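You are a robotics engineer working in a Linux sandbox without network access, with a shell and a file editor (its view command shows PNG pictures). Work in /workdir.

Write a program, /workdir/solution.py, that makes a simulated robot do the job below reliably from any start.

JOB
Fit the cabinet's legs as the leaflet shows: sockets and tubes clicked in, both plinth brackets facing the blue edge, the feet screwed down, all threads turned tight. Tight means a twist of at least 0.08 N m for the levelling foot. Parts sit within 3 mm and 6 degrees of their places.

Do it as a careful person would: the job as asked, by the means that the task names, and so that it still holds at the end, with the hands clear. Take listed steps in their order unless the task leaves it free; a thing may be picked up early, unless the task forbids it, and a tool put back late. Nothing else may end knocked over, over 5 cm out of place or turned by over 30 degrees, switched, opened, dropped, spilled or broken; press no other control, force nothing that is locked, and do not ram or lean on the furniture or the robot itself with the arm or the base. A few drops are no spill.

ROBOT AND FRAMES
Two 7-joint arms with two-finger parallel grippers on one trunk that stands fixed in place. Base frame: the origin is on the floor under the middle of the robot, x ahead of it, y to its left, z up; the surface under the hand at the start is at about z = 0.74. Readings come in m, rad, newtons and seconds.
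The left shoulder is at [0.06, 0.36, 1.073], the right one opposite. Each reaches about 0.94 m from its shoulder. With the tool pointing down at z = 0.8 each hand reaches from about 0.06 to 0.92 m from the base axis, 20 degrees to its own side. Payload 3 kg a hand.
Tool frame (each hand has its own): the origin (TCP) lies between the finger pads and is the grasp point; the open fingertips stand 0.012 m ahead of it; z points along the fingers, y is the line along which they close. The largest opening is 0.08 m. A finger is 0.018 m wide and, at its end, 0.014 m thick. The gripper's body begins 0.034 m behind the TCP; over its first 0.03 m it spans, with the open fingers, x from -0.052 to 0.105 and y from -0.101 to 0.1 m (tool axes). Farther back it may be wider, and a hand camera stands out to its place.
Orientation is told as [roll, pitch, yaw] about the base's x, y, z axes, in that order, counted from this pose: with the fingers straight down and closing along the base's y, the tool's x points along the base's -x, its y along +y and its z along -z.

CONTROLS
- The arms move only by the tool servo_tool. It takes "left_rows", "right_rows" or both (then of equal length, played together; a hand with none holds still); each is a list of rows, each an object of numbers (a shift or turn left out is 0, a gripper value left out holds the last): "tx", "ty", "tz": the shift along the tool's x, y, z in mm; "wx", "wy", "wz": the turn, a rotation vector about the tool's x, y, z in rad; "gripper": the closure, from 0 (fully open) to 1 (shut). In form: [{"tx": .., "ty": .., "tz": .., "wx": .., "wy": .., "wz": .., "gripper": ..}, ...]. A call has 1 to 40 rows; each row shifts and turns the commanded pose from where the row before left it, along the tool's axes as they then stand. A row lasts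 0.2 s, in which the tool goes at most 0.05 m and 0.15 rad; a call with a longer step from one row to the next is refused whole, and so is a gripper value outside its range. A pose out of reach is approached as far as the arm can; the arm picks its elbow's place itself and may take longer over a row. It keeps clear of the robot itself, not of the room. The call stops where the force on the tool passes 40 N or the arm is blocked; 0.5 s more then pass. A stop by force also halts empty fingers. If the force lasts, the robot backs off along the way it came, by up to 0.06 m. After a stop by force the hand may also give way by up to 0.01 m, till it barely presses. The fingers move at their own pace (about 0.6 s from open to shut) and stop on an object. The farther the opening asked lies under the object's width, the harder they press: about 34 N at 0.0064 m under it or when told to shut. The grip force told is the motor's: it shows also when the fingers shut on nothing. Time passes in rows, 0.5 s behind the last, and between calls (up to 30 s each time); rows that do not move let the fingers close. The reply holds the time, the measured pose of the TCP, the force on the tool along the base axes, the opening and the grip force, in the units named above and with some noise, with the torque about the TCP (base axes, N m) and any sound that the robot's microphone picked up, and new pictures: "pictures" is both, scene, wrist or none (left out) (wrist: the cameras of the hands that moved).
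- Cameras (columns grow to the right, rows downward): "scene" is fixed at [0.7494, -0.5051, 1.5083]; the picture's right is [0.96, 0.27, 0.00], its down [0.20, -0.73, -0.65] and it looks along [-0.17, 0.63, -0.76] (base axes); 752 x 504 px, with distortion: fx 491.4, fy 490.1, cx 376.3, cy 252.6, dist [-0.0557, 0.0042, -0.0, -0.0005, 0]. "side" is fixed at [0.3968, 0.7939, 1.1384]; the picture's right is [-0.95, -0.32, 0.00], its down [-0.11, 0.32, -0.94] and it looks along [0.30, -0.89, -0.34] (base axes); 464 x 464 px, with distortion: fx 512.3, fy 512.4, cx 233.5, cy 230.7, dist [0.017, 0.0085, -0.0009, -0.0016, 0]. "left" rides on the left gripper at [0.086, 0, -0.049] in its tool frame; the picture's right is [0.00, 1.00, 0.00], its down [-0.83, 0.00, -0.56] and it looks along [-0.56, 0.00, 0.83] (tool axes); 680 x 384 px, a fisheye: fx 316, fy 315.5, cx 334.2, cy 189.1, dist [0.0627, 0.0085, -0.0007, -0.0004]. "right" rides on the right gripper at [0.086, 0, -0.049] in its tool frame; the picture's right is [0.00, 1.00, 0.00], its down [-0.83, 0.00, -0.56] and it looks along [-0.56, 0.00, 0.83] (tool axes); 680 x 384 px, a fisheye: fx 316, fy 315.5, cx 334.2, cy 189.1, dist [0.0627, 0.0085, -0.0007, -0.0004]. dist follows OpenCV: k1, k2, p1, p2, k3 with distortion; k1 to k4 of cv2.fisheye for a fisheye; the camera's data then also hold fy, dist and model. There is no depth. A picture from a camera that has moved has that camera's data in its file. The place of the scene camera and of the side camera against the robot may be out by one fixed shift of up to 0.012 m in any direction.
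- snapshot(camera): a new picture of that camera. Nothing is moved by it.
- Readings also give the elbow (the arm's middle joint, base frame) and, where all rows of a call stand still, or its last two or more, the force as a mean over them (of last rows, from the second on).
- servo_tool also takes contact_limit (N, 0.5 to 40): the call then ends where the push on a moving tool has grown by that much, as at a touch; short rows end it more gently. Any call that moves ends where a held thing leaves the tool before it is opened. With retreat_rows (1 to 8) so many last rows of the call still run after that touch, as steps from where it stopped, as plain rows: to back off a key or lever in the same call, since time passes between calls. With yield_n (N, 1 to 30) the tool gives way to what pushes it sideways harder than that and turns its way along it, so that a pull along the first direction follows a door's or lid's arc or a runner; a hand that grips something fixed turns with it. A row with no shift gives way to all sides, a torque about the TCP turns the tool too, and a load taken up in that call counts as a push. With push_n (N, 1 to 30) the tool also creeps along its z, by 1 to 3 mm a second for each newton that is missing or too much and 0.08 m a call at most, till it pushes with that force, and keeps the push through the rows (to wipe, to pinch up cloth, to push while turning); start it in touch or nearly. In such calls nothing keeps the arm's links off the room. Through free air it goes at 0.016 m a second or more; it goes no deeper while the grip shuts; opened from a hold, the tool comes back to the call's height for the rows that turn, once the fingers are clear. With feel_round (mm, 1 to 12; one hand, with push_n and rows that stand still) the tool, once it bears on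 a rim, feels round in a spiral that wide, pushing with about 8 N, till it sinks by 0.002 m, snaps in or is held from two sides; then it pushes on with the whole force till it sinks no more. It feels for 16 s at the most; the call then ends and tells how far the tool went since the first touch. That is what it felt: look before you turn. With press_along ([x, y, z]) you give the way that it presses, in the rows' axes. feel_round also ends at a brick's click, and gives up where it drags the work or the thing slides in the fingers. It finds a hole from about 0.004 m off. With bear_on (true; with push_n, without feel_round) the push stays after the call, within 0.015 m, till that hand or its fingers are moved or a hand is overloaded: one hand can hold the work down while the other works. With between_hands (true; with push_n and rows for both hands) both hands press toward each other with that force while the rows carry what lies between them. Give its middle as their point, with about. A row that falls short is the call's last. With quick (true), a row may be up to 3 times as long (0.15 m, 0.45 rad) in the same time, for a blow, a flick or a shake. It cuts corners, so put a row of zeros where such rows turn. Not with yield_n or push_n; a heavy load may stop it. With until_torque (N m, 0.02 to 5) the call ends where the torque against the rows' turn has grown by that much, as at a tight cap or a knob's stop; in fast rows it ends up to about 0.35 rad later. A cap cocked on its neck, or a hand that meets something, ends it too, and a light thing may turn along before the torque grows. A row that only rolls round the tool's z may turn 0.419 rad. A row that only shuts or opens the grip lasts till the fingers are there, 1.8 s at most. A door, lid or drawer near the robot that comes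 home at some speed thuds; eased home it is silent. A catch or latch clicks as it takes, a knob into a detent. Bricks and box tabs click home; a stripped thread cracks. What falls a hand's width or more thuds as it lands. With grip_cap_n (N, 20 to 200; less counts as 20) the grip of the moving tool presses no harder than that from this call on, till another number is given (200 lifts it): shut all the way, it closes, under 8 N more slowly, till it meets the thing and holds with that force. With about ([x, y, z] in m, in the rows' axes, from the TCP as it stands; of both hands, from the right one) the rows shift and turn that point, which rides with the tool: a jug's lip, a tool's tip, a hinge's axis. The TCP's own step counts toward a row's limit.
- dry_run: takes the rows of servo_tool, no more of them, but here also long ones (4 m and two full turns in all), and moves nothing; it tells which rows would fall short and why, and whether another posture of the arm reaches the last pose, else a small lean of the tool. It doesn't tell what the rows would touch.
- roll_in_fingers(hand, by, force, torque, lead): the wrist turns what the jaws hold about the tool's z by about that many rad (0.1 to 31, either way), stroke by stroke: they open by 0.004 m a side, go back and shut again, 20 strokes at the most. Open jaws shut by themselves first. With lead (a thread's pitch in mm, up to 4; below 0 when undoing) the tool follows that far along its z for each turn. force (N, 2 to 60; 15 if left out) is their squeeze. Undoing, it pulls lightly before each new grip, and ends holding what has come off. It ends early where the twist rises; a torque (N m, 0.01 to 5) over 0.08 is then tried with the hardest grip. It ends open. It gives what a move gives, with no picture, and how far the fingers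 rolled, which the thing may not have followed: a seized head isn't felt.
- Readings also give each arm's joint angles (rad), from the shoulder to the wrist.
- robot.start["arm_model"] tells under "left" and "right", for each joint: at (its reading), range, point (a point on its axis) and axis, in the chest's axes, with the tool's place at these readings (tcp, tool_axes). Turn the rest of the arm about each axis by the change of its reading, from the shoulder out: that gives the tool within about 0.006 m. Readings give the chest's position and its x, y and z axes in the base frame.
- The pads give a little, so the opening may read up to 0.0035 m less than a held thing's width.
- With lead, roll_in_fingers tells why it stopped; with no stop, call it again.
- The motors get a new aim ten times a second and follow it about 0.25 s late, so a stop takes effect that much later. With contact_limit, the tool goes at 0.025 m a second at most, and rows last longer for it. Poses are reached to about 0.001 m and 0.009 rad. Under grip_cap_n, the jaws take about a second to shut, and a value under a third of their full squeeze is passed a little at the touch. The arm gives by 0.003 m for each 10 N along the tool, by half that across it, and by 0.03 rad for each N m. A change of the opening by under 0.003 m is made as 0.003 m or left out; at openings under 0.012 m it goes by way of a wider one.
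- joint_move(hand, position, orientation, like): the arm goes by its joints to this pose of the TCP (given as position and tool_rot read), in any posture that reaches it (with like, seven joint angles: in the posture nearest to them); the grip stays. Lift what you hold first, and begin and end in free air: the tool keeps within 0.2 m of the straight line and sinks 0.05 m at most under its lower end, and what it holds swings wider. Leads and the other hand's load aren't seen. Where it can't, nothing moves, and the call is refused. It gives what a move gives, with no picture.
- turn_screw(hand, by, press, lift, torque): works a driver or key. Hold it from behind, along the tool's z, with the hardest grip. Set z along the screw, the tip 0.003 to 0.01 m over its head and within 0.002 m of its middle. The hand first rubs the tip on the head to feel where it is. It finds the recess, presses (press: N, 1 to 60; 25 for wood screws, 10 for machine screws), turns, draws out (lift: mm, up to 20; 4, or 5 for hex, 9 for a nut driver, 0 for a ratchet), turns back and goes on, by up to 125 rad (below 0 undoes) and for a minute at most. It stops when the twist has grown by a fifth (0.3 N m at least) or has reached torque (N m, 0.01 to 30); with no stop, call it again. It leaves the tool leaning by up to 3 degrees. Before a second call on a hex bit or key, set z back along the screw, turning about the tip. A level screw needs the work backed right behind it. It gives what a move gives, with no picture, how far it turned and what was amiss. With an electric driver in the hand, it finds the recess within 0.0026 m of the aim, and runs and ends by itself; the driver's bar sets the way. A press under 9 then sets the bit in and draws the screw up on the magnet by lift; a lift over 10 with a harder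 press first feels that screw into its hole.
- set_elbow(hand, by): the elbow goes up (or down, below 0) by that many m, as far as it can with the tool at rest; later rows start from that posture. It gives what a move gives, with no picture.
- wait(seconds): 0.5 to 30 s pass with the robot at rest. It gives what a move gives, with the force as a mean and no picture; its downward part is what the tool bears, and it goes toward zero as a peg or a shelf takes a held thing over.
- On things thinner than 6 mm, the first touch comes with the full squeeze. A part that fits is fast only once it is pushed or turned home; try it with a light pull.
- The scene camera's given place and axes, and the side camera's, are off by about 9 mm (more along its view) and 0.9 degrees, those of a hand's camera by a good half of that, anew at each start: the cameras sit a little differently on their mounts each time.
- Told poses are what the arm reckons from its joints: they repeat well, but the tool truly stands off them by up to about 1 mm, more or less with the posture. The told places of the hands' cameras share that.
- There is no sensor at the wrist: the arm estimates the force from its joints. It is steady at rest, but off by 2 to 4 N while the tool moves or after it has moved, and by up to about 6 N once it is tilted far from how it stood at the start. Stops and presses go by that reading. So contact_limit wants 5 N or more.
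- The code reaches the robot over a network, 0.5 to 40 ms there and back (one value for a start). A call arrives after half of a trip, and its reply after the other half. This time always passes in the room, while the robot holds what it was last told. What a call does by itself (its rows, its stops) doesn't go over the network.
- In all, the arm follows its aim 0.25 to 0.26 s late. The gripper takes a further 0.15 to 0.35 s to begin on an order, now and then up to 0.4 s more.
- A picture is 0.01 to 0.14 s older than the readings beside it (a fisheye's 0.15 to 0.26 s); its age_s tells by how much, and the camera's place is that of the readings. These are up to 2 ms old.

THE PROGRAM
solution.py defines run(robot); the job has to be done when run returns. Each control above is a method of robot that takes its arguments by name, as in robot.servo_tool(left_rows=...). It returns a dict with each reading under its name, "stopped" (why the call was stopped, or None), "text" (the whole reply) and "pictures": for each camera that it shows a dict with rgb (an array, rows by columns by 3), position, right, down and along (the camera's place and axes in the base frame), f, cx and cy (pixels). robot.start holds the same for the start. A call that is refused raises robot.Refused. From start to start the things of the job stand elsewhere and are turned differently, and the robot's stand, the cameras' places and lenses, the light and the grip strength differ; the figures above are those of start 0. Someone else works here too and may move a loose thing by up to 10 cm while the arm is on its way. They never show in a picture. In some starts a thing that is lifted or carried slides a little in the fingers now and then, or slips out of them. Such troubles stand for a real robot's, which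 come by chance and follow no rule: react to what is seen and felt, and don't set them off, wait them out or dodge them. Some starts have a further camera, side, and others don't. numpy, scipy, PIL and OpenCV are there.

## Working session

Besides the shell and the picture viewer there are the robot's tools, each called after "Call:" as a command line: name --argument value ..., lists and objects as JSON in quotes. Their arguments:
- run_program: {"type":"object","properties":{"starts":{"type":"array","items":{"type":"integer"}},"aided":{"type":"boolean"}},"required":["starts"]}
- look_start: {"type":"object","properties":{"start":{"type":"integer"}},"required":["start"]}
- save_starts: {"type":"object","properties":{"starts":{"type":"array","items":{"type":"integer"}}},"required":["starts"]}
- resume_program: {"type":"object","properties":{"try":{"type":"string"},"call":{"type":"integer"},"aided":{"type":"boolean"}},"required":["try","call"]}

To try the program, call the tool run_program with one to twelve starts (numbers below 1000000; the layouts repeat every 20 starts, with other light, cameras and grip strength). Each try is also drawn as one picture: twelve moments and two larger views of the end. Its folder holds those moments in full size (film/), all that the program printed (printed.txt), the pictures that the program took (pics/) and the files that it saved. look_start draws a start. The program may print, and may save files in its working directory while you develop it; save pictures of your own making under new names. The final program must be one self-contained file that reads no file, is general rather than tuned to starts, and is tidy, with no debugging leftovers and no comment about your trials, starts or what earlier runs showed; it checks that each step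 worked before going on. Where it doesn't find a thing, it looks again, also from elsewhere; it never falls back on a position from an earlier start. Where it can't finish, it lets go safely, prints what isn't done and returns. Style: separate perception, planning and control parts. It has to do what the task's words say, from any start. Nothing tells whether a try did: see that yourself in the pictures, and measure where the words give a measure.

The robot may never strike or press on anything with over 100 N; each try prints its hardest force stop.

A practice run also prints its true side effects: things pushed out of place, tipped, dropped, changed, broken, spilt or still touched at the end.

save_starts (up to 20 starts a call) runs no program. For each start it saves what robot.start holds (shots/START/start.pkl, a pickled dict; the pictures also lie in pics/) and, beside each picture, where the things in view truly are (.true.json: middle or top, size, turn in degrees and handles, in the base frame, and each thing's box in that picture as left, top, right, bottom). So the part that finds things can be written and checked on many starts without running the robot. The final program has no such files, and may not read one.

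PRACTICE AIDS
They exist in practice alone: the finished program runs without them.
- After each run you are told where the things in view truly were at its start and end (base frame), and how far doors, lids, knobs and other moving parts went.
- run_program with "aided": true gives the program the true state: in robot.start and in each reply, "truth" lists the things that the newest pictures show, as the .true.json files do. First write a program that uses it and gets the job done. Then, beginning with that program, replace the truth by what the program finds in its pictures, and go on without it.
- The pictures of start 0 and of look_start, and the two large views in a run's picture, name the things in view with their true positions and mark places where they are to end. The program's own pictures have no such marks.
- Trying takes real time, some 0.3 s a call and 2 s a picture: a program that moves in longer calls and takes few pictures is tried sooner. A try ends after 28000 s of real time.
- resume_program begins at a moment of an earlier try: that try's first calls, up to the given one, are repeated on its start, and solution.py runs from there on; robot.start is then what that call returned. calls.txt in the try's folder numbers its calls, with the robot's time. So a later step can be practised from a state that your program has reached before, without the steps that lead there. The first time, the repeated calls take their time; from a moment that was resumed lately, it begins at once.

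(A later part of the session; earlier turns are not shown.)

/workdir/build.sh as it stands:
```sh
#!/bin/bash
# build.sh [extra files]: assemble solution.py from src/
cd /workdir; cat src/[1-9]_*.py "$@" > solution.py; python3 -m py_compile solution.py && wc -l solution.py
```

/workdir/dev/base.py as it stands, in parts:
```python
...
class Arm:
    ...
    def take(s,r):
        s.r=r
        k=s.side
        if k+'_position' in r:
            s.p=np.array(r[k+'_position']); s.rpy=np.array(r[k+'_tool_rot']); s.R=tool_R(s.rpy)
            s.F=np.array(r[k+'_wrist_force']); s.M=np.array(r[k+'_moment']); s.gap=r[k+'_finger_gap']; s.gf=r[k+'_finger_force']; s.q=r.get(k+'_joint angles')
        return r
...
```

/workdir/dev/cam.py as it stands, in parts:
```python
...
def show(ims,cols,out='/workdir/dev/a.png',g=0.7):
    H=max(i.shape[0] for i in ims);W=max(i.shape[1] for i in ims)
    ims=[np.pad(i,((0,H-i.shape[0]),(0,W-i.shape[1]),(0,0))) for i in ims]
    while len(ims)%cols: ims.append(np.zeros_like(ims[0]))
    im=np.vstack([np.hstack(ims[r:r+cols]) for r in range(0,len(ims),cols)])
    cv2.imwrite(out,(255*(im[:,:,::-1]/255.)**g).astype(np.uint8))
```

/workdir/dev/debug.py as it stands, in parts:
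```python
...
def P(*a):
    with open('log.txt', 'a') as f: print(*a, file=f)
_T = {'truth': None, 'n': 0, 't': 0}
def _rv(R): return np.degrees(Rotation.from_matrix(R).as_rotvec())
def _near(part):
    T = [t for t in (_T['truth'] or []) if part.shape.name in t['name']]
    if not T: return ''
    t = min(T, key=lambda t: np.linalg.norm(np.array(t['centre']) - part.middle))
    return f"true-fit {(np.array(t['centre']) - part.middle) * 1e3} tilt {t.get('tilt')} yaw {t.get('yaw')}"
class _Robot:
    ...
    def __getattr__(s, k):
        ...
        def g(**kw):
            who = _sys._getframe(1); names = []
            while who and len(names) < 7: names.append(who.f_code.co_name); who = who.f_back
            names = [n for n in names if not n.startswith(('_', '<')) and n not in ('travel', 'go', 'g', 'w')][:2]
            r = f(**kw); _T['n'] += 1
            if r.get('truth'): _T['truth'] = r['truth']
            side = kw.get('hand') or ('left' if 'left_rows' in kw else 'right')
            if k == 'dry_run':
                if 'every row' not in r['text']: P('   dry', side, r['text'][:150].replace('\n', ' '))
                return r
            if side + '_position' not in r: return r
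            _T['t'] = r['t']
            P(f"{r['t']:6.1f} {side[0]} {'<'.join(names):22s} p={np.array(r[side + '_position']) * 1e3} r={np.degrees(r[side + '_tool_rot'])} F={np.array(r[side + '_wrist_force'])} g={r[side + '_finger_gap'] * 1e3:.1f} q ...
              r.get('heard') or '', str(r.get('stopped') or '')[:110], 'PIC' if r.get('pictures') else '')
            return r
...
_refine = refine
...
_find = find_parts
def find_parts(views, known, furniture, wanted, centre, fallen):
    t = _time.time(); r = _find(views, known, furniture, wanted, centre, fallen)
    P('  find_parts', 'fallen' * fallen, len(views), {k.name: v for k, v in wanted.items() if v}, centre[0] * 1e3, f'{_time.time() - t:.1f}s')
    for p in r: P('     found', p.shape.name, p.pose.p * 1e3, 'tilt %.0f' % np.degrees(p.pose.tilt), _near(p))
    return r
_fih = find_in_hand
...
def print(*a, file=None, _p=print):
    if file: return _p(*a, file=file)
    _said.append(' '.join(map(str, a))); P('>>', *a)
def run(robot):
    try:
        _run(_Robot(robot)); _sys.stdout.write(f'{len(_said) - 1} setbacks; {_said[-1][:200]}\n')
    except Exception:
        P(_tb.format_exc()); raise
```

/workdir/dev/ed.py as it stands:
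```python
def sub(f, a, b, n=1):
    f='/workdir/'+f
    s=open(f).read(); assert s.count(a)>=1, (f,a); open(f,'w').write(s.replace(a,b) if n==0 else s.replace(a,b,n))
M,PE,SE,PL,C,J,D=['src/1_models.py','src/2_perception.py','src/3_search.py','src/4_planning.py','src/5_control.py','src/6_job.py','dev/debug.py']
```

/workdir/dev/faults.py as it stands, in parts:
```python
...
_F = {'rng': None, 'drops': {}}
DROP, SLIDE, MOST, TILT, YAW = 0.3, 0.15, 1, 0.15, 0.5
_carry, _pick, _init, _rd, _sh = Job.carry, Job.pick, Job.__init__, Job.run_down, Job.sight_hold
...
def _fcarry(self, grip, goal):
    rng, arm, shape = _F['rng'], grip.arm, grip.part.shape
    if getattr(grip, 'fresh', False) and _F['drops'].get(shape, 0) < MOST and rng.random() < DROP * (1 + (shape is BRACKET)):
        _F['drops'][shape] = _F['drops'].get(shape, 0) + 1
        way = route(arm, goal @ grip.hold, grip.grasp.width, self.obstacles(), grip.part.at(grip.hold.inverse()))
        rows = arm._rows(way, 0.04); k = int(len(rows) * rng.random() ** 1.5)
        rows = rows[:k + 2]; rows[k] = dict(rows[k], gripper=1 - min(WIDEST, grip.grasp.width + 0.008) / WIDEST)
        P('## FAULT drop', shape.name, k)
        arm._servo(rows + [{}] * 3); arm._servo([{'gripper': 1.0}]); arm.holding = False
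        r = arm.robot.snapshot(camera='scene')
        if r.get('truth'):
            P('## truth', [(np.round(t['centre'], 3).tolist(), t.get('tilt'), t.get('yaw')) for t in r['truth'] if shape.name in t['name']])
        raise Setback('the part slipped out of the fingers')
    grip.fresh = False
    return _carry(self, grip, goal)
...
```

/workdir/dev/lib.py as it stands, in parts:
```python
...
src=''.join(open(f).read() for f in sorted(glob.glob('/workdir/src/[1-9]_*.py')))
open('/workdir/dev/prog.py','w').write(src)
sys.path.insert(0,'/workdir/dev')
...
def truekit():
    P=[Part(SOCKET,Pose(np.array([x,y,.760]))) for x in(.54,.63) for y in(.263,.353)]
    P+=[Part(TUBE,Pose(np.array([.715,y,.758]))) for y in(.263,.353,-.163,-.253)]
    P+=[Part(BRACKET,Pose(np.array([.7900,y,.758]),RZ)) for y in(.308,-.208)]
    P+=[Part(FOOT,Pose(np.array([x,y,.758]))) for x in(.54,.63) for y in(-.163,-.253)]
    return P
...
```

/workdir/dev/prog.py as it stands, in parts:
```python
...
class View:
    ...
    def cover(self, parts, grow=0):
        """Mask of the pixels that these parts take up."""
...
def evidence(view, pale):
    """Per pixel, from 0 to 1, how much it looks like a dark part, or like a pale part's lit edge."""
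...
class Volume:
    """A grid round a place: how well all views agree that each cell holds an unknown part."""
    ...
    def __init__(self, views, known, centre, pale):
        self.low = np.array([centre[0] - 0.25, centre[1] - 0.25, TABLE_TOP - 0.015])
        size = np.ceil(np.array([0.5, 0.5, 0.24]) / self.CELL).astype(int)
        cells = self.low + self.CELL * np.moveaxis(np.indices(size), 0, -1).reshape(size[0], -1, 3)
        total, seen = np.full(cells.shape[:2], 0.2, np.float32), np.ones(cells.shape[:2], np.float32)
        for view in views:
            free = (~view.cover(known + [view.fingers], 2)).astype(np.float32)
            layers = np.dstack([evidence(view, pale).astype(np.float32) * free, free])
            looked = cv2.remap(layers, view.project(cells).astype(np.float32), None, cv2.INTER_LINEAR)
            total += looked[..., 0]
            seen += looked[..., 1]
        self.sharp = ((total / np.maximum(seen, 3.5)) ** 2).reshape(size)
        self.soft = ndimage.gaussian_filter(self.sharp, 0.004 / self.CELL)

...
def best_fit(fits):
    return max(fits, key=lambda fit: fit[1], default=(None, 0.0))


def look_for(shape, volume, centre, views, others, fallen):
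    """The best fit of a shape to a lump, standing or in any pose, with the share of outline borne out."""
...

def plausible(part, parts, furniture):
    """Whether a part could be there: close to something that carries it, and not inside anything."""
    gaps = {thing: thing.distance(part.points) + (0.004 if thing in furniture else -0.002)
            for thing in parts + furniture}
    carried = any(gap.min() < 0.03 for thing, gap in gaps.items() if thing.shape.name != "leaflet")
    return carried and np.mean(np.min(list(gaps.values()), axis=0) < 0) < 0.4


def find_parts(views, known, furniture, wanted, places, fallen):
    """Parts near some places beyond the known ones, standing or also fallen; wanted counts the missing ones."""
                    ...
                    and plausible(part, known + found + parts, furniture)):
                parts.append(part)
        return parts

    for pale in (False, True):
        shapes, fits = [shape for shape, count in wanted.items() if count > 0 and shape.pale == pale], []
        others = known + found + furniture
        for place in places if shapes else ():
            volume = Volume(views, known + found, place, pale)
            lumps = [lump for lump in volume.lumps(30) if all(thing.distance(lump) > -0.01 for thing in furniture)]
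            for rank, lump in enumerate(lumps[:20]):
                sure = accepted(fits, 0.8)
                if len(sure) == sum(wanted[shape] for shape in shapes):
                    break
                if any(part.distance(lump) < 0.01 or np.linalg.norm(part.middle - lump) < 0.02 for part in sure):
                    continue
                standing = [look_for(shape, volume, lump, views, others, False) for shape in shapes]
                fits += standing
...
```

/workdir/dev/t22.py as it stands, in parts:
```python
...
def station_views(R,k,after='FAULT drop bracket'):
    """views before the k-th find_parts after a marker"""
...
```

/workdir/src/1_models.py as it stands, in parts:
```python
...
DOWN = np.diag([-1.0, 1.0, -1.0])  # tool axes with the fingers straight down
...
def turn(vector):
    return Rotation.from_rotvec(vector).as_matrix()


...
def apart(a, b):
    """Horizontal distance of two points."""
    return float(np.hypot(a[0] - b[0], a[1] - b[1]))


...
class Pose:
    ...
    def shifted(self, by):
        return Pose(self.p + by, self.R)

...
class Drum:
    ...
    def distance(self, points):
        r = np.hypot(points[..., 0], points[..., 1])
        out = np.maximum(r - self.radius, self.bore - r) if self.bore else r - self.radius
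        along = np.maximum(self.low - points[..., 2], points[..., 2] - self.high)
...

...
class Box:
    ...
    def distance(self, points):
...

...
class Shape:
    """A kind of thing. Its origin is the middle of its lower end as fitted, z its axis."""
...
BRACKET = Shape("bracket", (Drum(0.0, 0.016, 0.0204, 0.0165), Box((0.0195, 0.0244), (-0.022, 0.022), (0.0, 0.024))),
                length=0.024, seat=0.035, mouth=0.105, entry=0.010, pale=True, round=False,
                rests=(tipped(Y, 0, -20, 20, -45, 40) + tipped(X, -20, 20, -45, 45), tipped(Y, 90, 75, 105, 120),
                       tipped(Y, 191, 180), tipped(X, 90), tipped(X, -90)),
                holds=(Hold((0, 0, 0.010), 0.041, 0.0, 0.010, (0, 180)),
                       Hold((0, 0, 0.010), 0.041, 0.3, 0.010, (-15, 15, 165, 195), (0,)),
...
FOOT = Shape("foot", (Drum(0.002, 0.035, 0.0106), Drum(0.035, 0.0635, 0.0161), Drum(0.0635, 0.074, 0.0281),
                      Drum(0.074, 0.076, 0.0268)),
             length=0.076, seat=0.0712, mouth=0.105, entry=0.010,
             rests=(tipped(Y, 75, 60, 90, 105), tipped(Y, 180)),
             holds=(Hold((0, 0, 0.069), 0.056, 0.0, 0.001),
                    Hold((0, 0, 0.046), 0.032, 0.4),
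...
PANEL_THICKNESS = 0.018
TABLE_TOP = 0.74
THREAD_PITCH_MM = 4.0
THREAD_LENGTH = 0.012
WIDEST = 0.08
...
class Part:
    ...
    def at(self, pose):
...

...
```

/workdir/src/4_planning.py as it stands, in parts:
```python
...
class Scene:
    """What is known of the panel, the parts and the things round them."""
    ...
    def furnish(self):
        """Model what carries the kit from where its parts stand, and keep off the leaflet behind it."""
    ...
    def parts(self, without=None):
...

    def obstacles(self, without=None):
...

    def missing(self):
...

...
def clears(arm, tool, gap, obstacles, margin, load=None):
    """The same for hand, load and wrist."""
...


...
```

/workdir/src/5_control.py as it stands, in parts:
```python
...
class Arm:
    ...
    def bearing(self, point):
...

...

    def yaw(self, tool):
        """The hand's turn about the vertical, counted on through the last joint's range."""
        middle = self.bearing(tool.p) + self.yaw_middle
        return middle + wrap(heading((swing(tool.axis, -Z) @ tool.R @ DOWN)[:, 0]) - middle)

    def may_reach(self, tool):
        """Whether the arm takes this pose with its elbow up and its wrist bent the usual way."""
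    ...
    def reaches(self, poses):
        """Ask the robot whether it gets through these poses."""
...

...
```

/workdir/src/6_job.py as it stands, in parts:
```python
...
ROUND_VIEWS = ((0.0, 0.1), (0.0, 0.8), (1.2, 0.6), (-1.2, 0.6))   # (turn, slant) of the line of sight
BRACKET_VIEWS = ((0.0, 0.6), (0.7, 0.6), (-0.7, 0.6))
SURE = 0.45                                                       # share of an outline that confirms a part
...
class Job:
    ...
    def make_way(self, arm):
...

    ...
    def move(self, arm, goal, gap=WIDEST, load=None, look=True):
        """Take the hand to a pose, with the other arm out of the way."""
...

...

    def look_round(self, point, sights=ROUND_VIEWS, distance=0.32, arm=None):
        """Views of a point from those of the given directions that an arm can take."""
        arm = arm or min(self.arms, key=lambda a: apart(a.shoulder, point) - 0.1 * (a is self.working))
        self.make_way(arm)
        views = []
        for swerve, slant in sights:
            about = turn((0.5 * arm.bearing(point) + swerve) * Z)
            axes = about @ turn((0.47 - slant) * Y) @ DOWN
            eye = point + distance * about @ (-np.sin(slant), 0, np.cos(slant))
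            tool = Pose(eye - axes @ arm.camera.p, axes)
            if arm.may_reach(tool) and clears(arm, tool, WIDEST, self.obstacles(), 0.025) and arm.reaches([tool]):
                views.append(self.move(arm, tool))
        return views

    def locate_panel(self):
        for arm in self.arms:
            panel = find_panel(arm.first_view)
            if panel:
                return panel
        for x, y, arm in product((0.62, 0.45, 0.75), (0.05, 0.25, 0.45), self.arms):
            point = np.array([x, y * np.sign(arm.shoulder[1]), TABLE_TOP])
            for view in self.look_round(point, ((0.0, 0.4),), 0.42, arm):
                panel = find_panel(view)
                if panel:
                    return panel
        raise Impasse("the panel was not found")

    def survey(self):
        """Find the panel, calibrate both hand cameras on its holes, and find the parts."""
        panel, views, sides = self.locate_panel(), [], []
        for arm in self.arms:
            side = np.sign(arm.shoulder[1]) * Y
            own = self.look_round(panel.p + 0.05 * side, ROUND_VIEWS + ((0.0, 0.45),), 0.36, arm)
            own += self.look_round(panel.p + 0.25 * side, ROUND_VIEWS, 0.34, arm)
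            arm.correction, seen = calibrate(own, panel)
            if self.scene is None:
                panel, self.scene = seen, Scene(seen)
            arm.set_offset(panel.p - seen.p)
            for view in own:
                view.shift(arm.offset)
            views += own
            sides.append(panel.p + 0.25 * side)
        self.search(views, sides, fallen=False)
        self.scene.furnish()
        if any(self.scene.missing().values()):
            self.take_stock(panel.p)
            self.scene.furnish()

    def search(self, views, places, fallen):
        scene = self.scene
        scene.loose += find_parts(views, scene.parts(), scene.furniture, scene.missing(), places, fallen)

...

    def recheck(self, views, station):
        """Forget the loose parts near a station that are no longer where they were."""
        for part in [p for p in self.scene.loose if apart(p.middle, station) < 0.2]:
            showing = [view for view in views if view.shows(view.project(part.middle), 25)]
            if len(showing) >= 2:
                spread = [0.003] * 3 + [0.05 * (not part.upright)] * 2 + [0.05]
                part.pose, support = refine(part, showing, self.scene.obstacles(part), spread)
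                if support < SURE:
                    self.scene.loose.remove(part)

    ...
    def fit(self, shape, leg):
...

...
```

```bash
cd /workdir; grep -h -B2 "left the tool" runs/023*/log.txt runs/015_start5/log.txt | cut -c1-200; grep -h -B3 -A1 "is not where it was" runs/023_start103/log.txt runs/019_start26/log.txt | cut -c1-200;  grep -h -A12 "is not where it was" runs/023_start103/log.txt runs/019_start26/log.txt | grep found
```

```text
 966.4 l creep<approach         p=[790.2 307.6 776. ] r=[ 0.2 -0.1  0. ] F=[-0.9 -0.9  0.5] g=63.0 q=[ 0.6 -0.7  0.9  0.4]   
 968.1 l close_on<pick          p=[790.3 307.5 776.1] r=[-0.1  0.  -0.1] F=[-0.5 -0.2 -0.8] g=39.4 q=[ 0.6 -0.7  0.9  0.4]   
 970.0 l move<carry             p=[750.6 241.2 875.1] r=[ 0.1 -0.3  0. ] F=[-1.1 -0.2 -0.9] g=10.6 q=[ 0.7 -0.6  1.   0.5]  stopped in row 8 (left hand): the held thing left the tool; the commanded po
--
 189.9 l creep<approach         p=[576.8 -29.5 808.8] r=[ -0.7  27.4 -97.7] F=[ 0.2  0.  -0.4] g=62.1 q=[ 0.6 -0.9  1.3 -0.5]   
 191.8 l close_on<pick          p=[577.1 -29.2 808.9] r=[ -0.9  27.6 -97.8] F=[-0.3 -0.3  0.5] g=39.7 q=[ 0.6 -0.9  1.3 -0.5]   
 193.2 l move<carry             p=[576.2 -31.8 838.7] r=[  1.6  23.4 -91.8] F=[-0.4  0.8 -0.7] g=0.0 q=[ 0.7 -0.9  1.3 -0.4]  stopped in row 4 (left hand): the held thing left the tool; the commanded 
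--
 219.5 l creep<approach         p=[573.  -29.4 809.2] r=[   0.    26.5 -104.2] F=[ 0.1  0.1 -0.9] g=62.1 q=[ 0.7 -1.   1.3 -0.5]   
 221.1 l close_on<pick          p=[573.  -29.5 809.3] r=[   0.    26.5 -104.2] F=[ 0.1  0.  -0.8] g=40.0 q=[ 0.7 -1.   1.3 -0.5]   
 222.7 l move<carry             p=[573.3 -33.8 838.9] r=[  3.5  20.7 -94.7] F=[0.3 0.3 0.6] g=0.0 q=[ 0.7 -0.9  1.2 -0.4]  stopped in row 4 (left hand): the held thing left the tool; the commanded pos
--
 539.5 r creep<approach         p=[ 790.2 -205.3  775.8] r=[ 0.   0.1 -0.3] F=[ 0.3 -1.6  1. ] g=62.8 q=[-0.2  0.2  0.9  0.1]   
 541.2 r close_on<pick          p=[ 790.2 -205.2  775.8] r=[ 0.   0.1 -0.3] F=[ 0.4 -1.6  1.1] g=39.3 q=[-0.2  0.2  0.9  0.1]   
 543.3 r move<carry             p=[ 771.4 -191.8  959.4] r=[ 0.  -0.2 -0.3] F=[ 0.8 -1.4  0.3] g=0.0 q=[-0.2  0.1  1.1  0.2] thud stopped in row 7 (right hand): the held thing left the tool; the comma
  plan FIT take a bracket 7.9s left [790.  308.4 768.5] tilt 0 lean 0 skew 0 w 41 
 596.6 l move<approach          p=[789.2 309.7 834.3] r=[ 0.2  0.  -0.3] F=[ 0.3 -0.6 -0.1] g=63.0 q=[-0.3  0.3  0.9 -0.1]   PIC
     sight_part bracket d=[0. 0. 0.] rot=[0. 0. 0.] sup=0.00 true-fit [-22.  -58.4   1.5] tilt 0 yaw -76.0
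>> bracket on leg 1: the bracket is not where it was
 597.8 l set_gap<release        p=[789.  310.  834.4] r=[ 0.1  0.4 -0.6] F=[ 0.3  0.7 -0.1] g=78.1 q=[-0.3  0.3  0.9 -0.1]   
--
  plan fitting_plans 1.7s ('right', array([ 789.8, -208.9,  758.5]), 'tilt 0 lean 0 skew 0 w 41')
 397.1 r move<approach          p=[ 789.4 -208.3  834.7] r=[-0.2  0.1 -0.1] F=[ 0.1 -0.9 -0.9] g=62.5 q=[-0.   0.   0.9  0.2]   PIC
     sight_part bracket d=[2.4 0.8 0. ] rot=[0.  0.  1.7] sup=0.13 
!! SETBACK bring the bracket is not where it was
>> bracket on leg 1: the bracket is not where it was
 398.3 r set_gap<recover        p=[ 789.4 -208.5  834.7] r=[-0.2  0.1 -0.6] F=[-0.2 -1.2 -1. ] g=77.5 q=[-0.   0.   0.9  0.2]   
     found bracket [769.6 251.3 757.7] tilt 0 true-fit [-1.6 -1.3  0.3] tilt 0 yaw -76.0
     found bracket [ 754.8 -152.6  758.1] tilt 0 
```

```bash
cd /workdir; cat > /tmp/e5.py <<'EOF'
import sys; sys.path.insert(0,'/workdir/dev')
from ed import *
sub(SE,'''            free = (~view.cover(known + [view.fingers], 2)).astype(np.float32)
''','''            free = (~view.cover(known + [view.fingers], 5 if pale else 2)).astype(np.float32)
''')
sub(SE,'''            volume = Volume(views, known + found, place, pale)
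''','''            trim = [Part(TRIM, thing.pose) for thing in furniture if pale and thing.shape.name == "panel"]
            volume = Volume(views, known + found + trim, place, pale)
''')
sub(M,'''TABLE_TOP = 0.74
''','''TRIM = Shape("trim", (*(Box((x, x), (-0.15, 0.15), (-PANEL_THICKNESS, 0)) for x in (-0.14, 0.14)),
                      *(Box((-0.14, 0.14), (y, y), (-PANEL_THICKNESS, 0)) for y in (-0.15, 0.15)),
                      Box((0.12, 0.14), (-0.15, 0.15), (0, 0))))  # the panel's sides and its blue edge
TABLE_TOP = 0.74
''')
EOF
python3 /tmp/e5.py; cd dev; cat > t27.py <<'EOF'
from t22 import *
R='/workdir/runs/023_start102'
V,panel=station_views(R,0); V2,_=station_views(R,3)
sc=Scene(panel); sc.loose=[p.at(p.pose.shifted(panel.p-[.665,.05,.776])) for p in truekit()]; sc.furnish()
for l in sc.legs: l.fitted=l.needs[:2]
sc.loose=[p for p in sc.loose if p.shape is FOOT or p.shape is BRACKET and p.pose.p[1]>0]
c=np.array([.561,-.118,.780])
L=prog.look_for
def lf(shape,vol,cen,views,others,fallen):
    p,s=L(shape,vol,cen,views,others,fallen); print('   lump',(cen-c)*1e3,fallen,'->',(p.middle-c)*1e3,'tilt %.0f sup %.2f'%(np.degrees(p.pose.tilt),s)) if fallen or s>.4 else 0; return p,s
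prog.look_for=lf
for views,pl in((V,np.array([.5735,-.0513,.775])),(V+V2,c)):
    t=time.time(); r=find_parts(views,sc.parts(),sc.furniture,sc.missing(),[pl],True)
    print(len(views),[((p.middle-c)*1e3,np.degrees(p.pose.tilt)) for p in r],time.time()-t)
ims=[]
for v in V+V2:
    m=~v.cover(sc.parts()+[Part(TRIM,panel),v.fingers],5); e=evidence(v,True)*m
    im=v.raw.copy(); im[~m]//=2; im[...,0]=np.maximum(im[...,0],255*e); im[...,1]=im[...,1]*(1-e); im[...,2]=im[...,2]*(1-e); ims.append(im)
show(ims[:6],2)
EOF
python3 t27.py
```

```text
   lump [260.5 140.7 137. ] True -> [294.28 161.11 117.67] tilt 167 sup 0.33
   lump [-9.5 -3.3 17. ] True -> [0.95 3.58 0.67] tilt 63 sup 0.55
   lump [182.5  86.7 131. ] True -> [212.42  67.11 107.3 ] tilt 163 sup 0.49
   lump [152.5 170.7 179. ] True -> [159.3  160.11 160.52] tilt 170 sup 0.53
4 [] 9.964858055114746
   lump [200. 170. 149.] True -> [224.45 162.95 134.28] tilt 170 sup 0.46
   lump [140.  74. 179.] True -> [168.03  80.78 160.66] tilt 6 sup 0.39
   lump [ -4. -10.  17.] True -> [-3.05 -7.79 -8.77] tilt 77 sup 0.38
   lump [248.  44. 143.] True -> [285.95  39.55 145.88] tilt 90 sup 0.42
7 [] 11.766460418701172
```

View /workdir/dev/a.png

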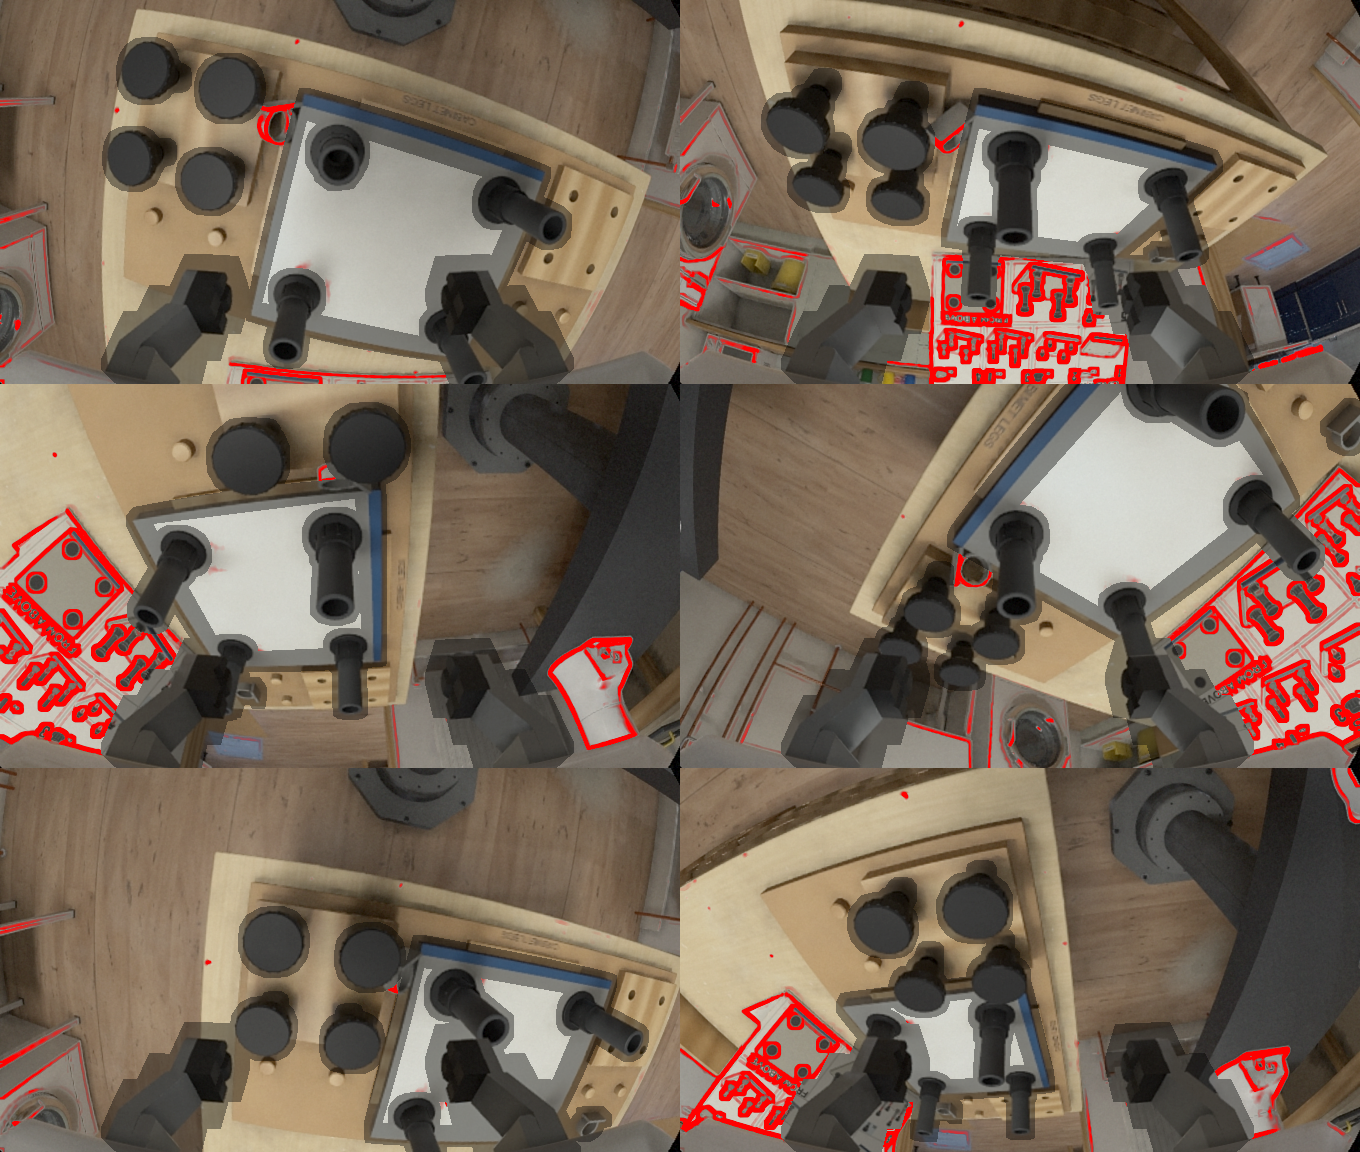

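```bash
cd /workdir; cat > /tmp/e6.py <<'EOF'
import sys; sys.path.insert(0,'/workdir/dev')
from ed import *
s=open('/workdir/'+SE).read()
s=s[:s.index("def plausible")]+'''def plausible(points, parts, furniture):
    """Whether a part could take up these points: close to something that carries it, and not inside anything."""
    gaps = {thing: thing.distance(points) + (0.004 if thing in furniture else -0.002) for thing in parts + furniture}
    carried = any(gap.min() < 0.03 for thing, gap in gaps.items() if thing.shape.name != "leaflet")
    return carried and np.mean(np.min(list(gaps.values()), axis=0) < 0) < 0.4


def find_parts(views, known, furniture, wanted, places, fallen, least=0.52):
    """Parts near some places beyond the known ones, standing or also fallen; wanted counts the missing ones."""
    found = []

    def accepted(fits, least):
        parts = []
        for part, support in sorted(fits, key=lambda fit: -fit[1]):
            if (support > least and sum(other.shape is part.shape for other in parts) < wanted[part.shape]
                    and plausible(part.points, known + found + parts, furniture)):
                parts.append(part)
        return parts

    for pale in (False, True):
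        shapes, fits = [shape for shape, count in wanted.items() if count > 0 and shape.pale == pale], []
        others = known + found + furniture
        trim = [Part(TRIM, thing.pose) for thing in furniture if pale and thing.shape.name == "panel"]
        column = np.linspace(-0.02, 0.04, 7)[:, None] * Z if pale else np.linspace(-0.07, 0.13, 11)[:, None] * Z
        for place in places if shapes else ():
            volume = Volume(views, known + found + trim, place, pale)
            lumps = [lump for lump in volume.lumps(40) if all(thing.distance(lump) > -0.01 for thing in furniture)
                     and any(thing.distance(lump) < (0.04 if pale else 0.11) for thing in others
                             if thing.shape.name != "leaflet")]
            for rank, lump in enumerate(lumps[:20]):
                sure = accepted(fits, 0.8)
                if len(sure) == sum(wanted[shape] for shape in shapes):
                    break
                if any(part.distance(lump) < 0.01 or np.linalg.norm(part.middle - lump) < 0.02 for part in sure):
                    continue
                standing = [look_for(shape, volume, lump, views, others, False) for shape in shapes]
                fits += standing
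                if fallen and (0 if rank < 4 else 0.55) <= best_fit(standing)[1] < 0.92:
                    lying = [look_for(shape, volume, lump, views, others, True) for shape in shapes]
                    fits += [(part, support - 0.05) for part, support in lying]
        found += accepted(fits, least)
    return found
'''
s=s.replace('''        column = np.linspace(-0.02, 0.04, 7)[:, None] * Z if pale else np.linspace(-0.07, 0.13, 11)[:, None] * Z
''','')
open('/workdir/'+SE,'w').write(s)
sub(C,'''    def yaw(self, tool):''','''    def sighting(self, point, swerve, slant, distance):
        """The pose in which the camera sees a point, above the fingers, along a line so turned and so slanted."""
        about = turn((0.5 * self.bearing(point) + swerve) * Z)
        axes = about @ turn((0.47 - slant) * Y) @ DOWN
        eye = point + distance * about @ (-np.sin(slant), 0, np.cos(slant))
        return Pose(eye - axes @ self.camera.p, axes)

    def yaw(self, tool):''')
s=open('/workdir/'+J).read()
a,b=s.index("    def look_round"),s.index("    def locate_panel")
s=s[:a]+'''    def nearest_arm(self, point):
        return min(self.arms, key=lambda arm: apart(arm.shoulder, point) - 0.1 * (arm is self.working))

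    def look_round(self, point, sights=ROUND_VIEWS, distance=0.32, arm=None):
        """Views of a point from those of the given directions that an arm can take."""
        arm = arm or self.nearest_arm(point)
        self.make_way(arm)
        views = []
        for sight in sights:
            for tool in (arm.sighting(point, *sight, distance + more) for more in (0, 0.05)):
                if arm.may_reach(tool) and clears(arm, tool, WIDEST, self.obstacles(), 0.025) and arm.reaches([tool]):
                    views.append(self.move(arm, tool))
                    break
        return views

    def look_closely(self, point):
        """Close views of a point, from directions in which nothing known hides it."""
        arm = self.nearest_arm(point)

        def open_to_view(sight):
            tool = arm.sighting(point, *sight, 0.25)
            line = np.linspace(point, tool(arm.camera.p), 30)[3:]
            return arm.may_reach(tool) and all(part.distance(line).min() > 0.004 for part in self.scene.parts())

        return self.look_round(point, sorted(list(filter(open_to_view, CLOSE_VIEWS))[:5]), 0.21, arm)

'''+s[b:]
a,b=s.index("    def search"),s.index("    def recheck")
s=s[:a]+'''    def search(self, views, places, **how):
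        scene = self.scene
        return find_parts(views, scene.parts(), scene.furniture, scene.missing(), places, **how)

    def take_stock(self, place):
        """Look round a place, then farther afield, until all loose parts are accounted for."""
        scene, views = self.scene, []
        farther = [scene.panel.p + (x, y, 0) for x, y in product((0, 0.15, -0.15), (0, -0.25, 0.25, -0.45, 0.45))]
        stations = [np.r_[place[:2], scene.panel.p[2]]]
        stations += sorted((s for s in farther if apart(s, place) > 0.1), key=lambda s: apart(s, place))
        for station in stations:
            views = views[-8:] + self.look_round(station)
            self.recheck(views, station)
            for guess in self.search(views, [station], fallen=True, least=0.3):
                if any(scene.missing().values()):
                    close = self.look_closely(guess.middle)
                    scene.loose += self.search(views[-4:] * (len(close) < 4) + close, [guess.middle], fallen=True)
            if not any(scene.missing().values()):
                return

'''+s[b:]
open('/workdir/'+J,'w').write(s)
sub(J,"        self.search(views, sides, fallen=False)\n","        self.scene.loose = self.search(views, sides, fallen=False)\n")
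sub(J,"BRACKET_VIEWS =","CLOSE_VIEWS = ((0.0, 0.05), (0.0, 0.6), (1.4, 0.5), (-1.4, 0.5), (0.0, -0.3), (0.7, 0.35), (-0.7, 0.35),\n               (2.2, 0.4), (-2.2, 0.4), (0.7, 0.7), (-0.7, 0.7))\nBRACKET_VIEWS =")
sub(D,'''def find_parts(views, known, furniture, wanted, centre, fallen):
    t = _time.time(); r = _find(views, known, furniture, wanted, centre, fallen)
    P('  find_parts', 'fallen' * fallen,''','''def find_parts(views, known, furniture, wanted, centre, fallen, **k):
    if fallen:
        _T['k'] = _T.get('k', 0) + 1; pk = lambda p: (p.shape.name, p.pose.p, p.pose.R)
        _pickle.dump(dict(views=[(v.raw, v.pose.p, v.pose.R, v.tool.p, v.tool.R, v.focal, v.centre, v.bend) for v in views], known=[pk(p) for p in known], panel=pk(furniture[3]), wanted={s.name: n for s, n in wanted.items()}, centre=centre, k=k, truth=_T['truth']), open('case%02d.pkl' % _T['k'], 'wb'))
    t = _time.time(); r = _find(views, known, furniture, wanted, centre, fallen, **k)
    P('  find_parts', 'case%02d' % _T.get('k', 0), 'rough' * bool(k),''')
sub(D,"'tilt %.0f' % np.degrees(p.pose.tilt), _near(p))\n    return r","'tilt %.0f sup %.2f' % (np.degrees(p.pose.tilt), _refine(p, views, known + furniture, [1e-4] * 6, windows=(2,))[1] if fallen else 1), _near(p))\n    return r")
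sub(D,"            r = f(**kw); _T['n'] += 1\n","            if _T['t'] > _CAP: P('CAP'); raise SystemExit('cap')\n            r = f(**kw); _T['n'] += 1\n")
sub(D,"_T = {'truth'","_CAP = 2600\n_T = {'truth'")
sub(D,"    except Exception:\n","    except SystemExit: _sys.stdout.write('cap\\n')\n    except Exception:\n")
sub('dev/faults.py',"k = int(len(rows) * rng.random() ** 1.5)","k = min(int(rng.integers(1, 7)), len(rows) - 1)")
sub('dev/faults.py',"0.3, 0.15, 1, 0.15, 0.5","0.3, 0.1, 1, 0.0, 0.5")
EOF
python3 /tmp/e6.py; ./build.sh dev/debug.py dev/faults.py; cd dev; cat t19.py | head -50; timeout 550 python3 t19.py | tail -5
```

```text
2009 solution.py
# dry plumbing test of the job against a kinematic stub with perception bypassed
from lib import *
import prog
class Stub:
    class Refused(Exception): pass
    def __init__(s):
        s.start=pickle.load(open('/workdir/shots/0/start.pkl','rb')); s.r=dict(s.start); s.n=0; s.width=None
        s.pose={k:Pose(np.array(s.r[k+'_position']),Rotation.from_euler('xyz',s.r[k+'_tool_rot']).as_matrix()@DOWN) for k in('left','right')}
    def dry_run(s,**k): assert 0<len(list(k.values())[0])<=40; return {'text':'every row is in reach'}
    def servo_tool(s,**k):
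        s.n+=1; side='left' if 'left_rows' in k else 'right'; rows=k[side+'_rows']; assert 0<len(rows)<=40
        p=s.pose[side]; s.r['heard']=None
        for r in rows:
            d=np.array([r.get(a,0) for a in('tx','ty','tz','wx','wy','wz')]); assert np.linalg.norm(d[:3])<=50 and np.linalg.norm(d[3:])<=.15,d
            p=p@Pose(d[:3]/1e3,turn(d[3:]))
            if 'gripper' in r: s.r[side+'_finger_gap']=max(.08*(1-r['gripper']),s.width or 0)
        if 'feel_round' in k: p=p.shifted(-.016*Z)
        elif 'push_n' in k: p=p.shifted(-.03*Z); s.r['heard']='snap'
        s.pose[side]=p; s.r[side+'_position']=p.p; s.r[side+'_tool_rot']=Rotation.from_matrix(p.R@DOWN).as_euler('xyz'); s.r['stopped']=None
        return s.r
    def roll_in_fingers(s,**k): s.r['text']='rose to the torque'; return s.r
R=Stub(); J=prog.Job
def survey(self): self.scene=fakescene()[0]
J.survey=survey
prog.refine=lambda part,*a,**k:(part.pose,1.0)
yaw=[.3,0,0,0,0,-.2,0]
prog.find_on_leg=lambda part,seat,v,o:(Pose(seat,turn((yaw.pop(0) if part.shape is BRACKET and len(v)>1 and yaw else 0)*Z)@RZ),1.0)
co=Arm.close_on
def close(self,g): R.width=g.least; co(self,g); R.width=None
Arm.close_on=close
t=time.time(); prog.run(R); print(R.n,time.time()-t)
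All four legs are fitted.
225 2.612802743911743
```

Call:
run_program --starts '[26,106,107,108]' --aided true

```text
start 26: the program ran to its end; ended at 1561 s after 576 calls; force stops 1, the hardest at 40 N; side effects: none; picture: runs/024_start26/film.png
truly, at the start (base frame, m): plinth bracket middle [0.788, 0.308, 0.77], turned -90.0 degrees; plinth bracket middle [0.788, -0.208, 0.77], turned -90.0 degrees; leg socket middle [0.54, 0.263, 0.783], turned -90.0 degrees; leg socket middle [0.63, 0.263, 0.783], turned -90.0 degrees; leg socket middle [0.54, 0.353, 0.783], turned -90.0 degrees; leg socket middle [0.63, 0.353, 0.783], turned -90.0 degrees; leg tube middle [0.715, 0.263, 0.808], turned -90.0 degrees; leg tube middle [0.715, 0.353, 0.808], turned -90.0 degrees; leg tube middle [0.715, -0.163, 0.808], turned -90.0 degrees; leg tube middle [0.715, -0.253, 0.808], turned -90.0 degrees; levelling foot middle [0.54, -0.163, 0.796], turned -90.0 degrees; levelling foot middle [0.63, -0.163, 0.796], turned -90.0 degrees; levelling foot middle [0.54, -0.253, 0.796], turned -90.0 degrees; levelling foot middle [0.63, -0.253, 0.796], turned -90.0 degrees; cabinet floor panel middle [0.665, 0.05, 0.767], turned -90.0 degrees; cabinet legs board middle [0.66, 0.05, 0.76], turned -90.0 degrees
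truly, at the end (base frame, m): plinth bracket middle [0.788, 0.308, 0.77], turned -90.0 degrees; plinth bracket middle [0.573, -0.05, 0.823], turned -91.0 degrees; leg socket middle [0.755, -0.051, 0.788], turned -89.0 degrees; leg socket middle [0.575, -0.05, 0.788], turned -150.0 degrees; leg socket middle [0.576, 0.15, 0.787], turned -90.0 degrees; leg socket middle [0.756, 0.149, 0.788], turned -154.0 degrees; leg tube middle [0.685, 0.264, 0.774], turned 8.0 degrees; leg tube middle [0.756, 0.149, 0.831], turned -87.0 degrees; leg tube middle [0.755, -0.051, 0.831], turned -90.0 degrees; leg tube middle [0.575, -0.05, 0.831], turned -84.0 degrees; levelling foot middle [0.756, 0.149, 0.885], turned -76.0 degrees; levelling foot middle [0.755, -0.051, 0.885], turned -73.0 degrees; levelling foot middle [0.575, -0.05, 0.885], turned -78.0 degrees; levelling foot middle [0.63, -0.253, 0.796], turned -90.0 degrees
10 setbacks; Not done: tube on leg 2, bracket on leg 2, foot on leg 2

start 106: the program ran to its end; ended at 1355 s after 466 calls; force stops 0; side effects: none; picture: runs/024_start106/film.png
truly, at the start (base frame, m): plinth bracket middle [0.788, 0.308, 0.77], turned -90.0 degrees; plinth bracket middle [0.788, -0.208, 0.77], turned -90.0 degrees; leg socket middle [0.54, 0.263, 0.783], turned -90.0 degrees; leg socket middle [0.63, 0.263, 0.783], turned -90.0 degrees; leg socket middle [0.54, 0.353, 0.783], turned -90.0 degrees; leg socket middle [0.63, 0.353, 0.783], turned -90.0 degrees; leg tube middle [0.715, 0.263, 0.808], turned -90.0 degrees; leg tube middle [0.715, 0.353, 0.808], turned -90.0 degrees; leg tube middle [0.715, -0.163, 0.808], turned -90.0 degrees; leg tube middle [0.715, -0.253, 0.808], turned -90.0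 degrees; levelling foot middle [0.54, -0.163, 0.796], turned -90.0 degrees; levelling foot middle [0.63, -0.163, 0.796], turned -90.0 degrees; levelling foot middle [0.54, -0.253, 0.796], turned -90.0 degrees; levelling foot middle [0.63, -0.253, 0.796], turned -90.0 degrees; cabinet floor panel middle [0.665, 0.05, 0.767], turned -90.0 degrees; cabinet legs board middle [0.66, 0.05, 0.76], turned -90.0 degrees
truly, at the end (base frame, m): plinth bracket middle [0.574, 0.15, 0.823], turned -92.0 degrees; plinth bracket middle [0.573, -0.049, 0.823], turned -88.0 degrees; leg socket middle [0.755, -0.05, 0.787], turned -90.0 degrees; leg socket middle [0.575, -0.05, 0.788], turned -150.0 degrees; leg socket middle [0.575, 0.15, 0.788], turned -90.0 degrees; leg socket middle [0.755, 0.15, 0.788], turned -105.0 degrees; leg tube middle [0.755, 0.15, 0.831], turned -91.0 degrees; leg tube middle [0.575, 0.15, 0.831], turned -87.0 degrees; leg tube middle [0.755, -0.05, 0.831], turned -90.0 degrees; leg tube middle [0.575, -0.05, 0.831], turned -85.0 degrees; levelling foot middle [0.755, 0.15, 0.885], turned -74.0 degrees; levelling foot middle [0.755, -0.05, 0.885], turned -73.0 degrees; levelling foot middle [0.575, -0.05, 0.885], turned -86.0 degrees; levelling foot middle [0.575, 0.15, 0.885], turned -104.0 degrees
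4 setbacks; All four legs are fitted.

start 107: the program ran to its end; ended at 1225 s after 414 calls; force stops 1, the hardest at 40 N; side effects: none; picture: runs/024_start107/film.png
truly, at the start (base frame, m): plinth bracket middle [0.788, 0.308, 0.77], turned -90.0 degrees; plinth bracket middle [0.788, -0.208, 0.77], turned -90.0 degrees; leg socket middle [0.54, 0.263, 0.783], turned -90.0 degrees; leg socket middle [0.63, 0.263, 0.783], turned -90.0 degrees; leg socket middle [0.54, 0.353, 0.783], turned -90.0 degrees; leg socket middle [0.63, 0.353, 0.783], turned -90.0 degrees; leg tube middle [0.715, 0.263, 0.808], turned -90.0 degrees; leg tube middle [0.715, 0.353, 0.808], turned -90.0 degrees; leg tube middle [0.715, -0.163, 0.808], turned -90.0 degrees; leg tube middle [0.715, -0.253, 0.808], turned -90.0 degrees; levelling foot middle [0.54, -0.163, 0.796], turned -90.0 degrees; levelling foot middle [0.63, -0.163, 0.796], turned -90.0 degrees; levelling foot middle [0.54, -0.253, 0.796], turned -90.0 degrees; levelling foot middle [0.63, -0.253, 0.796], turned -90.0 degrees; cabinet floor panel middle [0.665, 0.05, 0.767], turned -90.0 degrees; cabinet legs board middle [0.66, 0.05, 0.76], turned -90.0 degrees
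truly, at the end (base frame, m): plinth bracket middle [0.788, 0.308, 0.77], turned -90.0 degrees; plinth bracket middle [0.573, -0.049, 0.823], turned -91.0 degrees; leg socket middle [0.755, -0.051, 0.787], turned -90.0 degrees; leg socket middle [0.575, -0.05, 0.788], turned -150.0 degrees; leg socket middle [0.576, 0.15, 0.787], turned -90.0 degrees; leg socket middle [0.756, 0.149, 0.787], turned -105.0 degrees; leg tube middle [0.756, 0.149, 0.831], turned -90.0 degrees; leg tube middle [0.575, -0.05, 0.831], turned -104.0 degrees; leg tube middle [0.666, -0.117, 0.784], turned -132.0 degrees; leg tube middle [0.755, -0.051, 0.831], turned -90.0 degrees; levelling foot middle [0.756, 0.149, 0.885], turned -75.0 degrees; levelling foot middle [0.755, -0.051, 0.885], turned -74.0 degrees; levelling foot middle [0.575, -0.05, 0.885], turned -88.0 degrees; levelling foot middle [0.63, -0.253, 0.796], turned -90.0 degrees
8 setbacks; Not done: tube on leg 2, bracket on leg 2, foot on leg 2

start 108: the program ran to its end; ended at 1868 s after 729 calls; force stops 1, the hardest at 40 N; side effects: none; picture: runs/024_start108/film.png
truly, at the start (base frame, m): plinth bracket middle [0.788, 0.308, 0.77], turned -90.0 degrees; plinth bracket middle [0.788, -0.208, 0.77], turned -90.0 degrees; leg socket middle [0.54, 0.263, 0.783], turned -90.0 degrees; leg socket middle [0.63, 0.263, 0.783], turned -90.0 degrees; leg socket middle [0.54, 0.353, 0.783], turned -90.0 degrees; leg socket middle [0.63, 0.353, 0.783], turned -90.0 degrees; leg tube middle [0.715, 0.263, 0.808], turned -90.0 degrees; leg tube middle [0.715, 0.353, 0.808], turned -90.0 degrees; leg tube middle [0.715, -0.163, 0.808], turned -90.0 degrees; leg tube middle [0.715, -0.253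, 0.808], turned -90.0 degrees; levelling foot middle [0.54, -0.163, 0.796], turned -90.0 degrees; levelling foot middle [0.63, -0.163, 0.796], turned -90.0 degrees; levelling foot middle [0.54, -0.253, 0.796], turned -90.0 degrees; levelling foot middle [0.63, -0.253, 0.796], turned -90.0 degrees; cabinet floor panel middle [0.665, 0.05, 0.767], turned -90.0 degrees; cabinet legs board middle [0.66, 0.05, 0.76], turned -90.0 degrees
truly, at the end (base frame, m): plinth bracket middle [0.853, 0.285, 0.76], turned -174.0 degrees; plinth bracket middle [0.573, -0.05, 0.823], turned -88.0 degrees; leg socket middle [0.754, -0.051, 0.787], turned -140.0 degrees; leg socket middle [0.574, -0.051, 0.788], turned -149.0 degrees; leg socket middle [0.575, 0.149, 0.788], turned -89.0 degrees; leg socket middle [0.755, 0.149, 0.788], turned -104.0 degrees; leg tube middle [0.755, 0.149, 0.831], turned -170.0 degrees; leg tube middle [0.575, 0.149, 0.831], turned -16.0 degrees; leg tube middle [0.754, -0.051, 0.831], turned -90.0 degrees; leg tube middle [0.574, -0.051, 0.831], turned -87.0 degrees; levelling foot middle [0.755, 0.149, 0.885], turned -110.0 degrees; levelling foot middle [0.754, -0.051, 0.885], turned -74.0 degrees; levelling foot middle [0.574, -0.051, 0.885], turned -87.0 degrees; levelling foot middle [0.63, -0.253, 0.796], turned -90.0 degrees
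23 setbacks; Not done: bracket on leg 2, foot on leg 2
```

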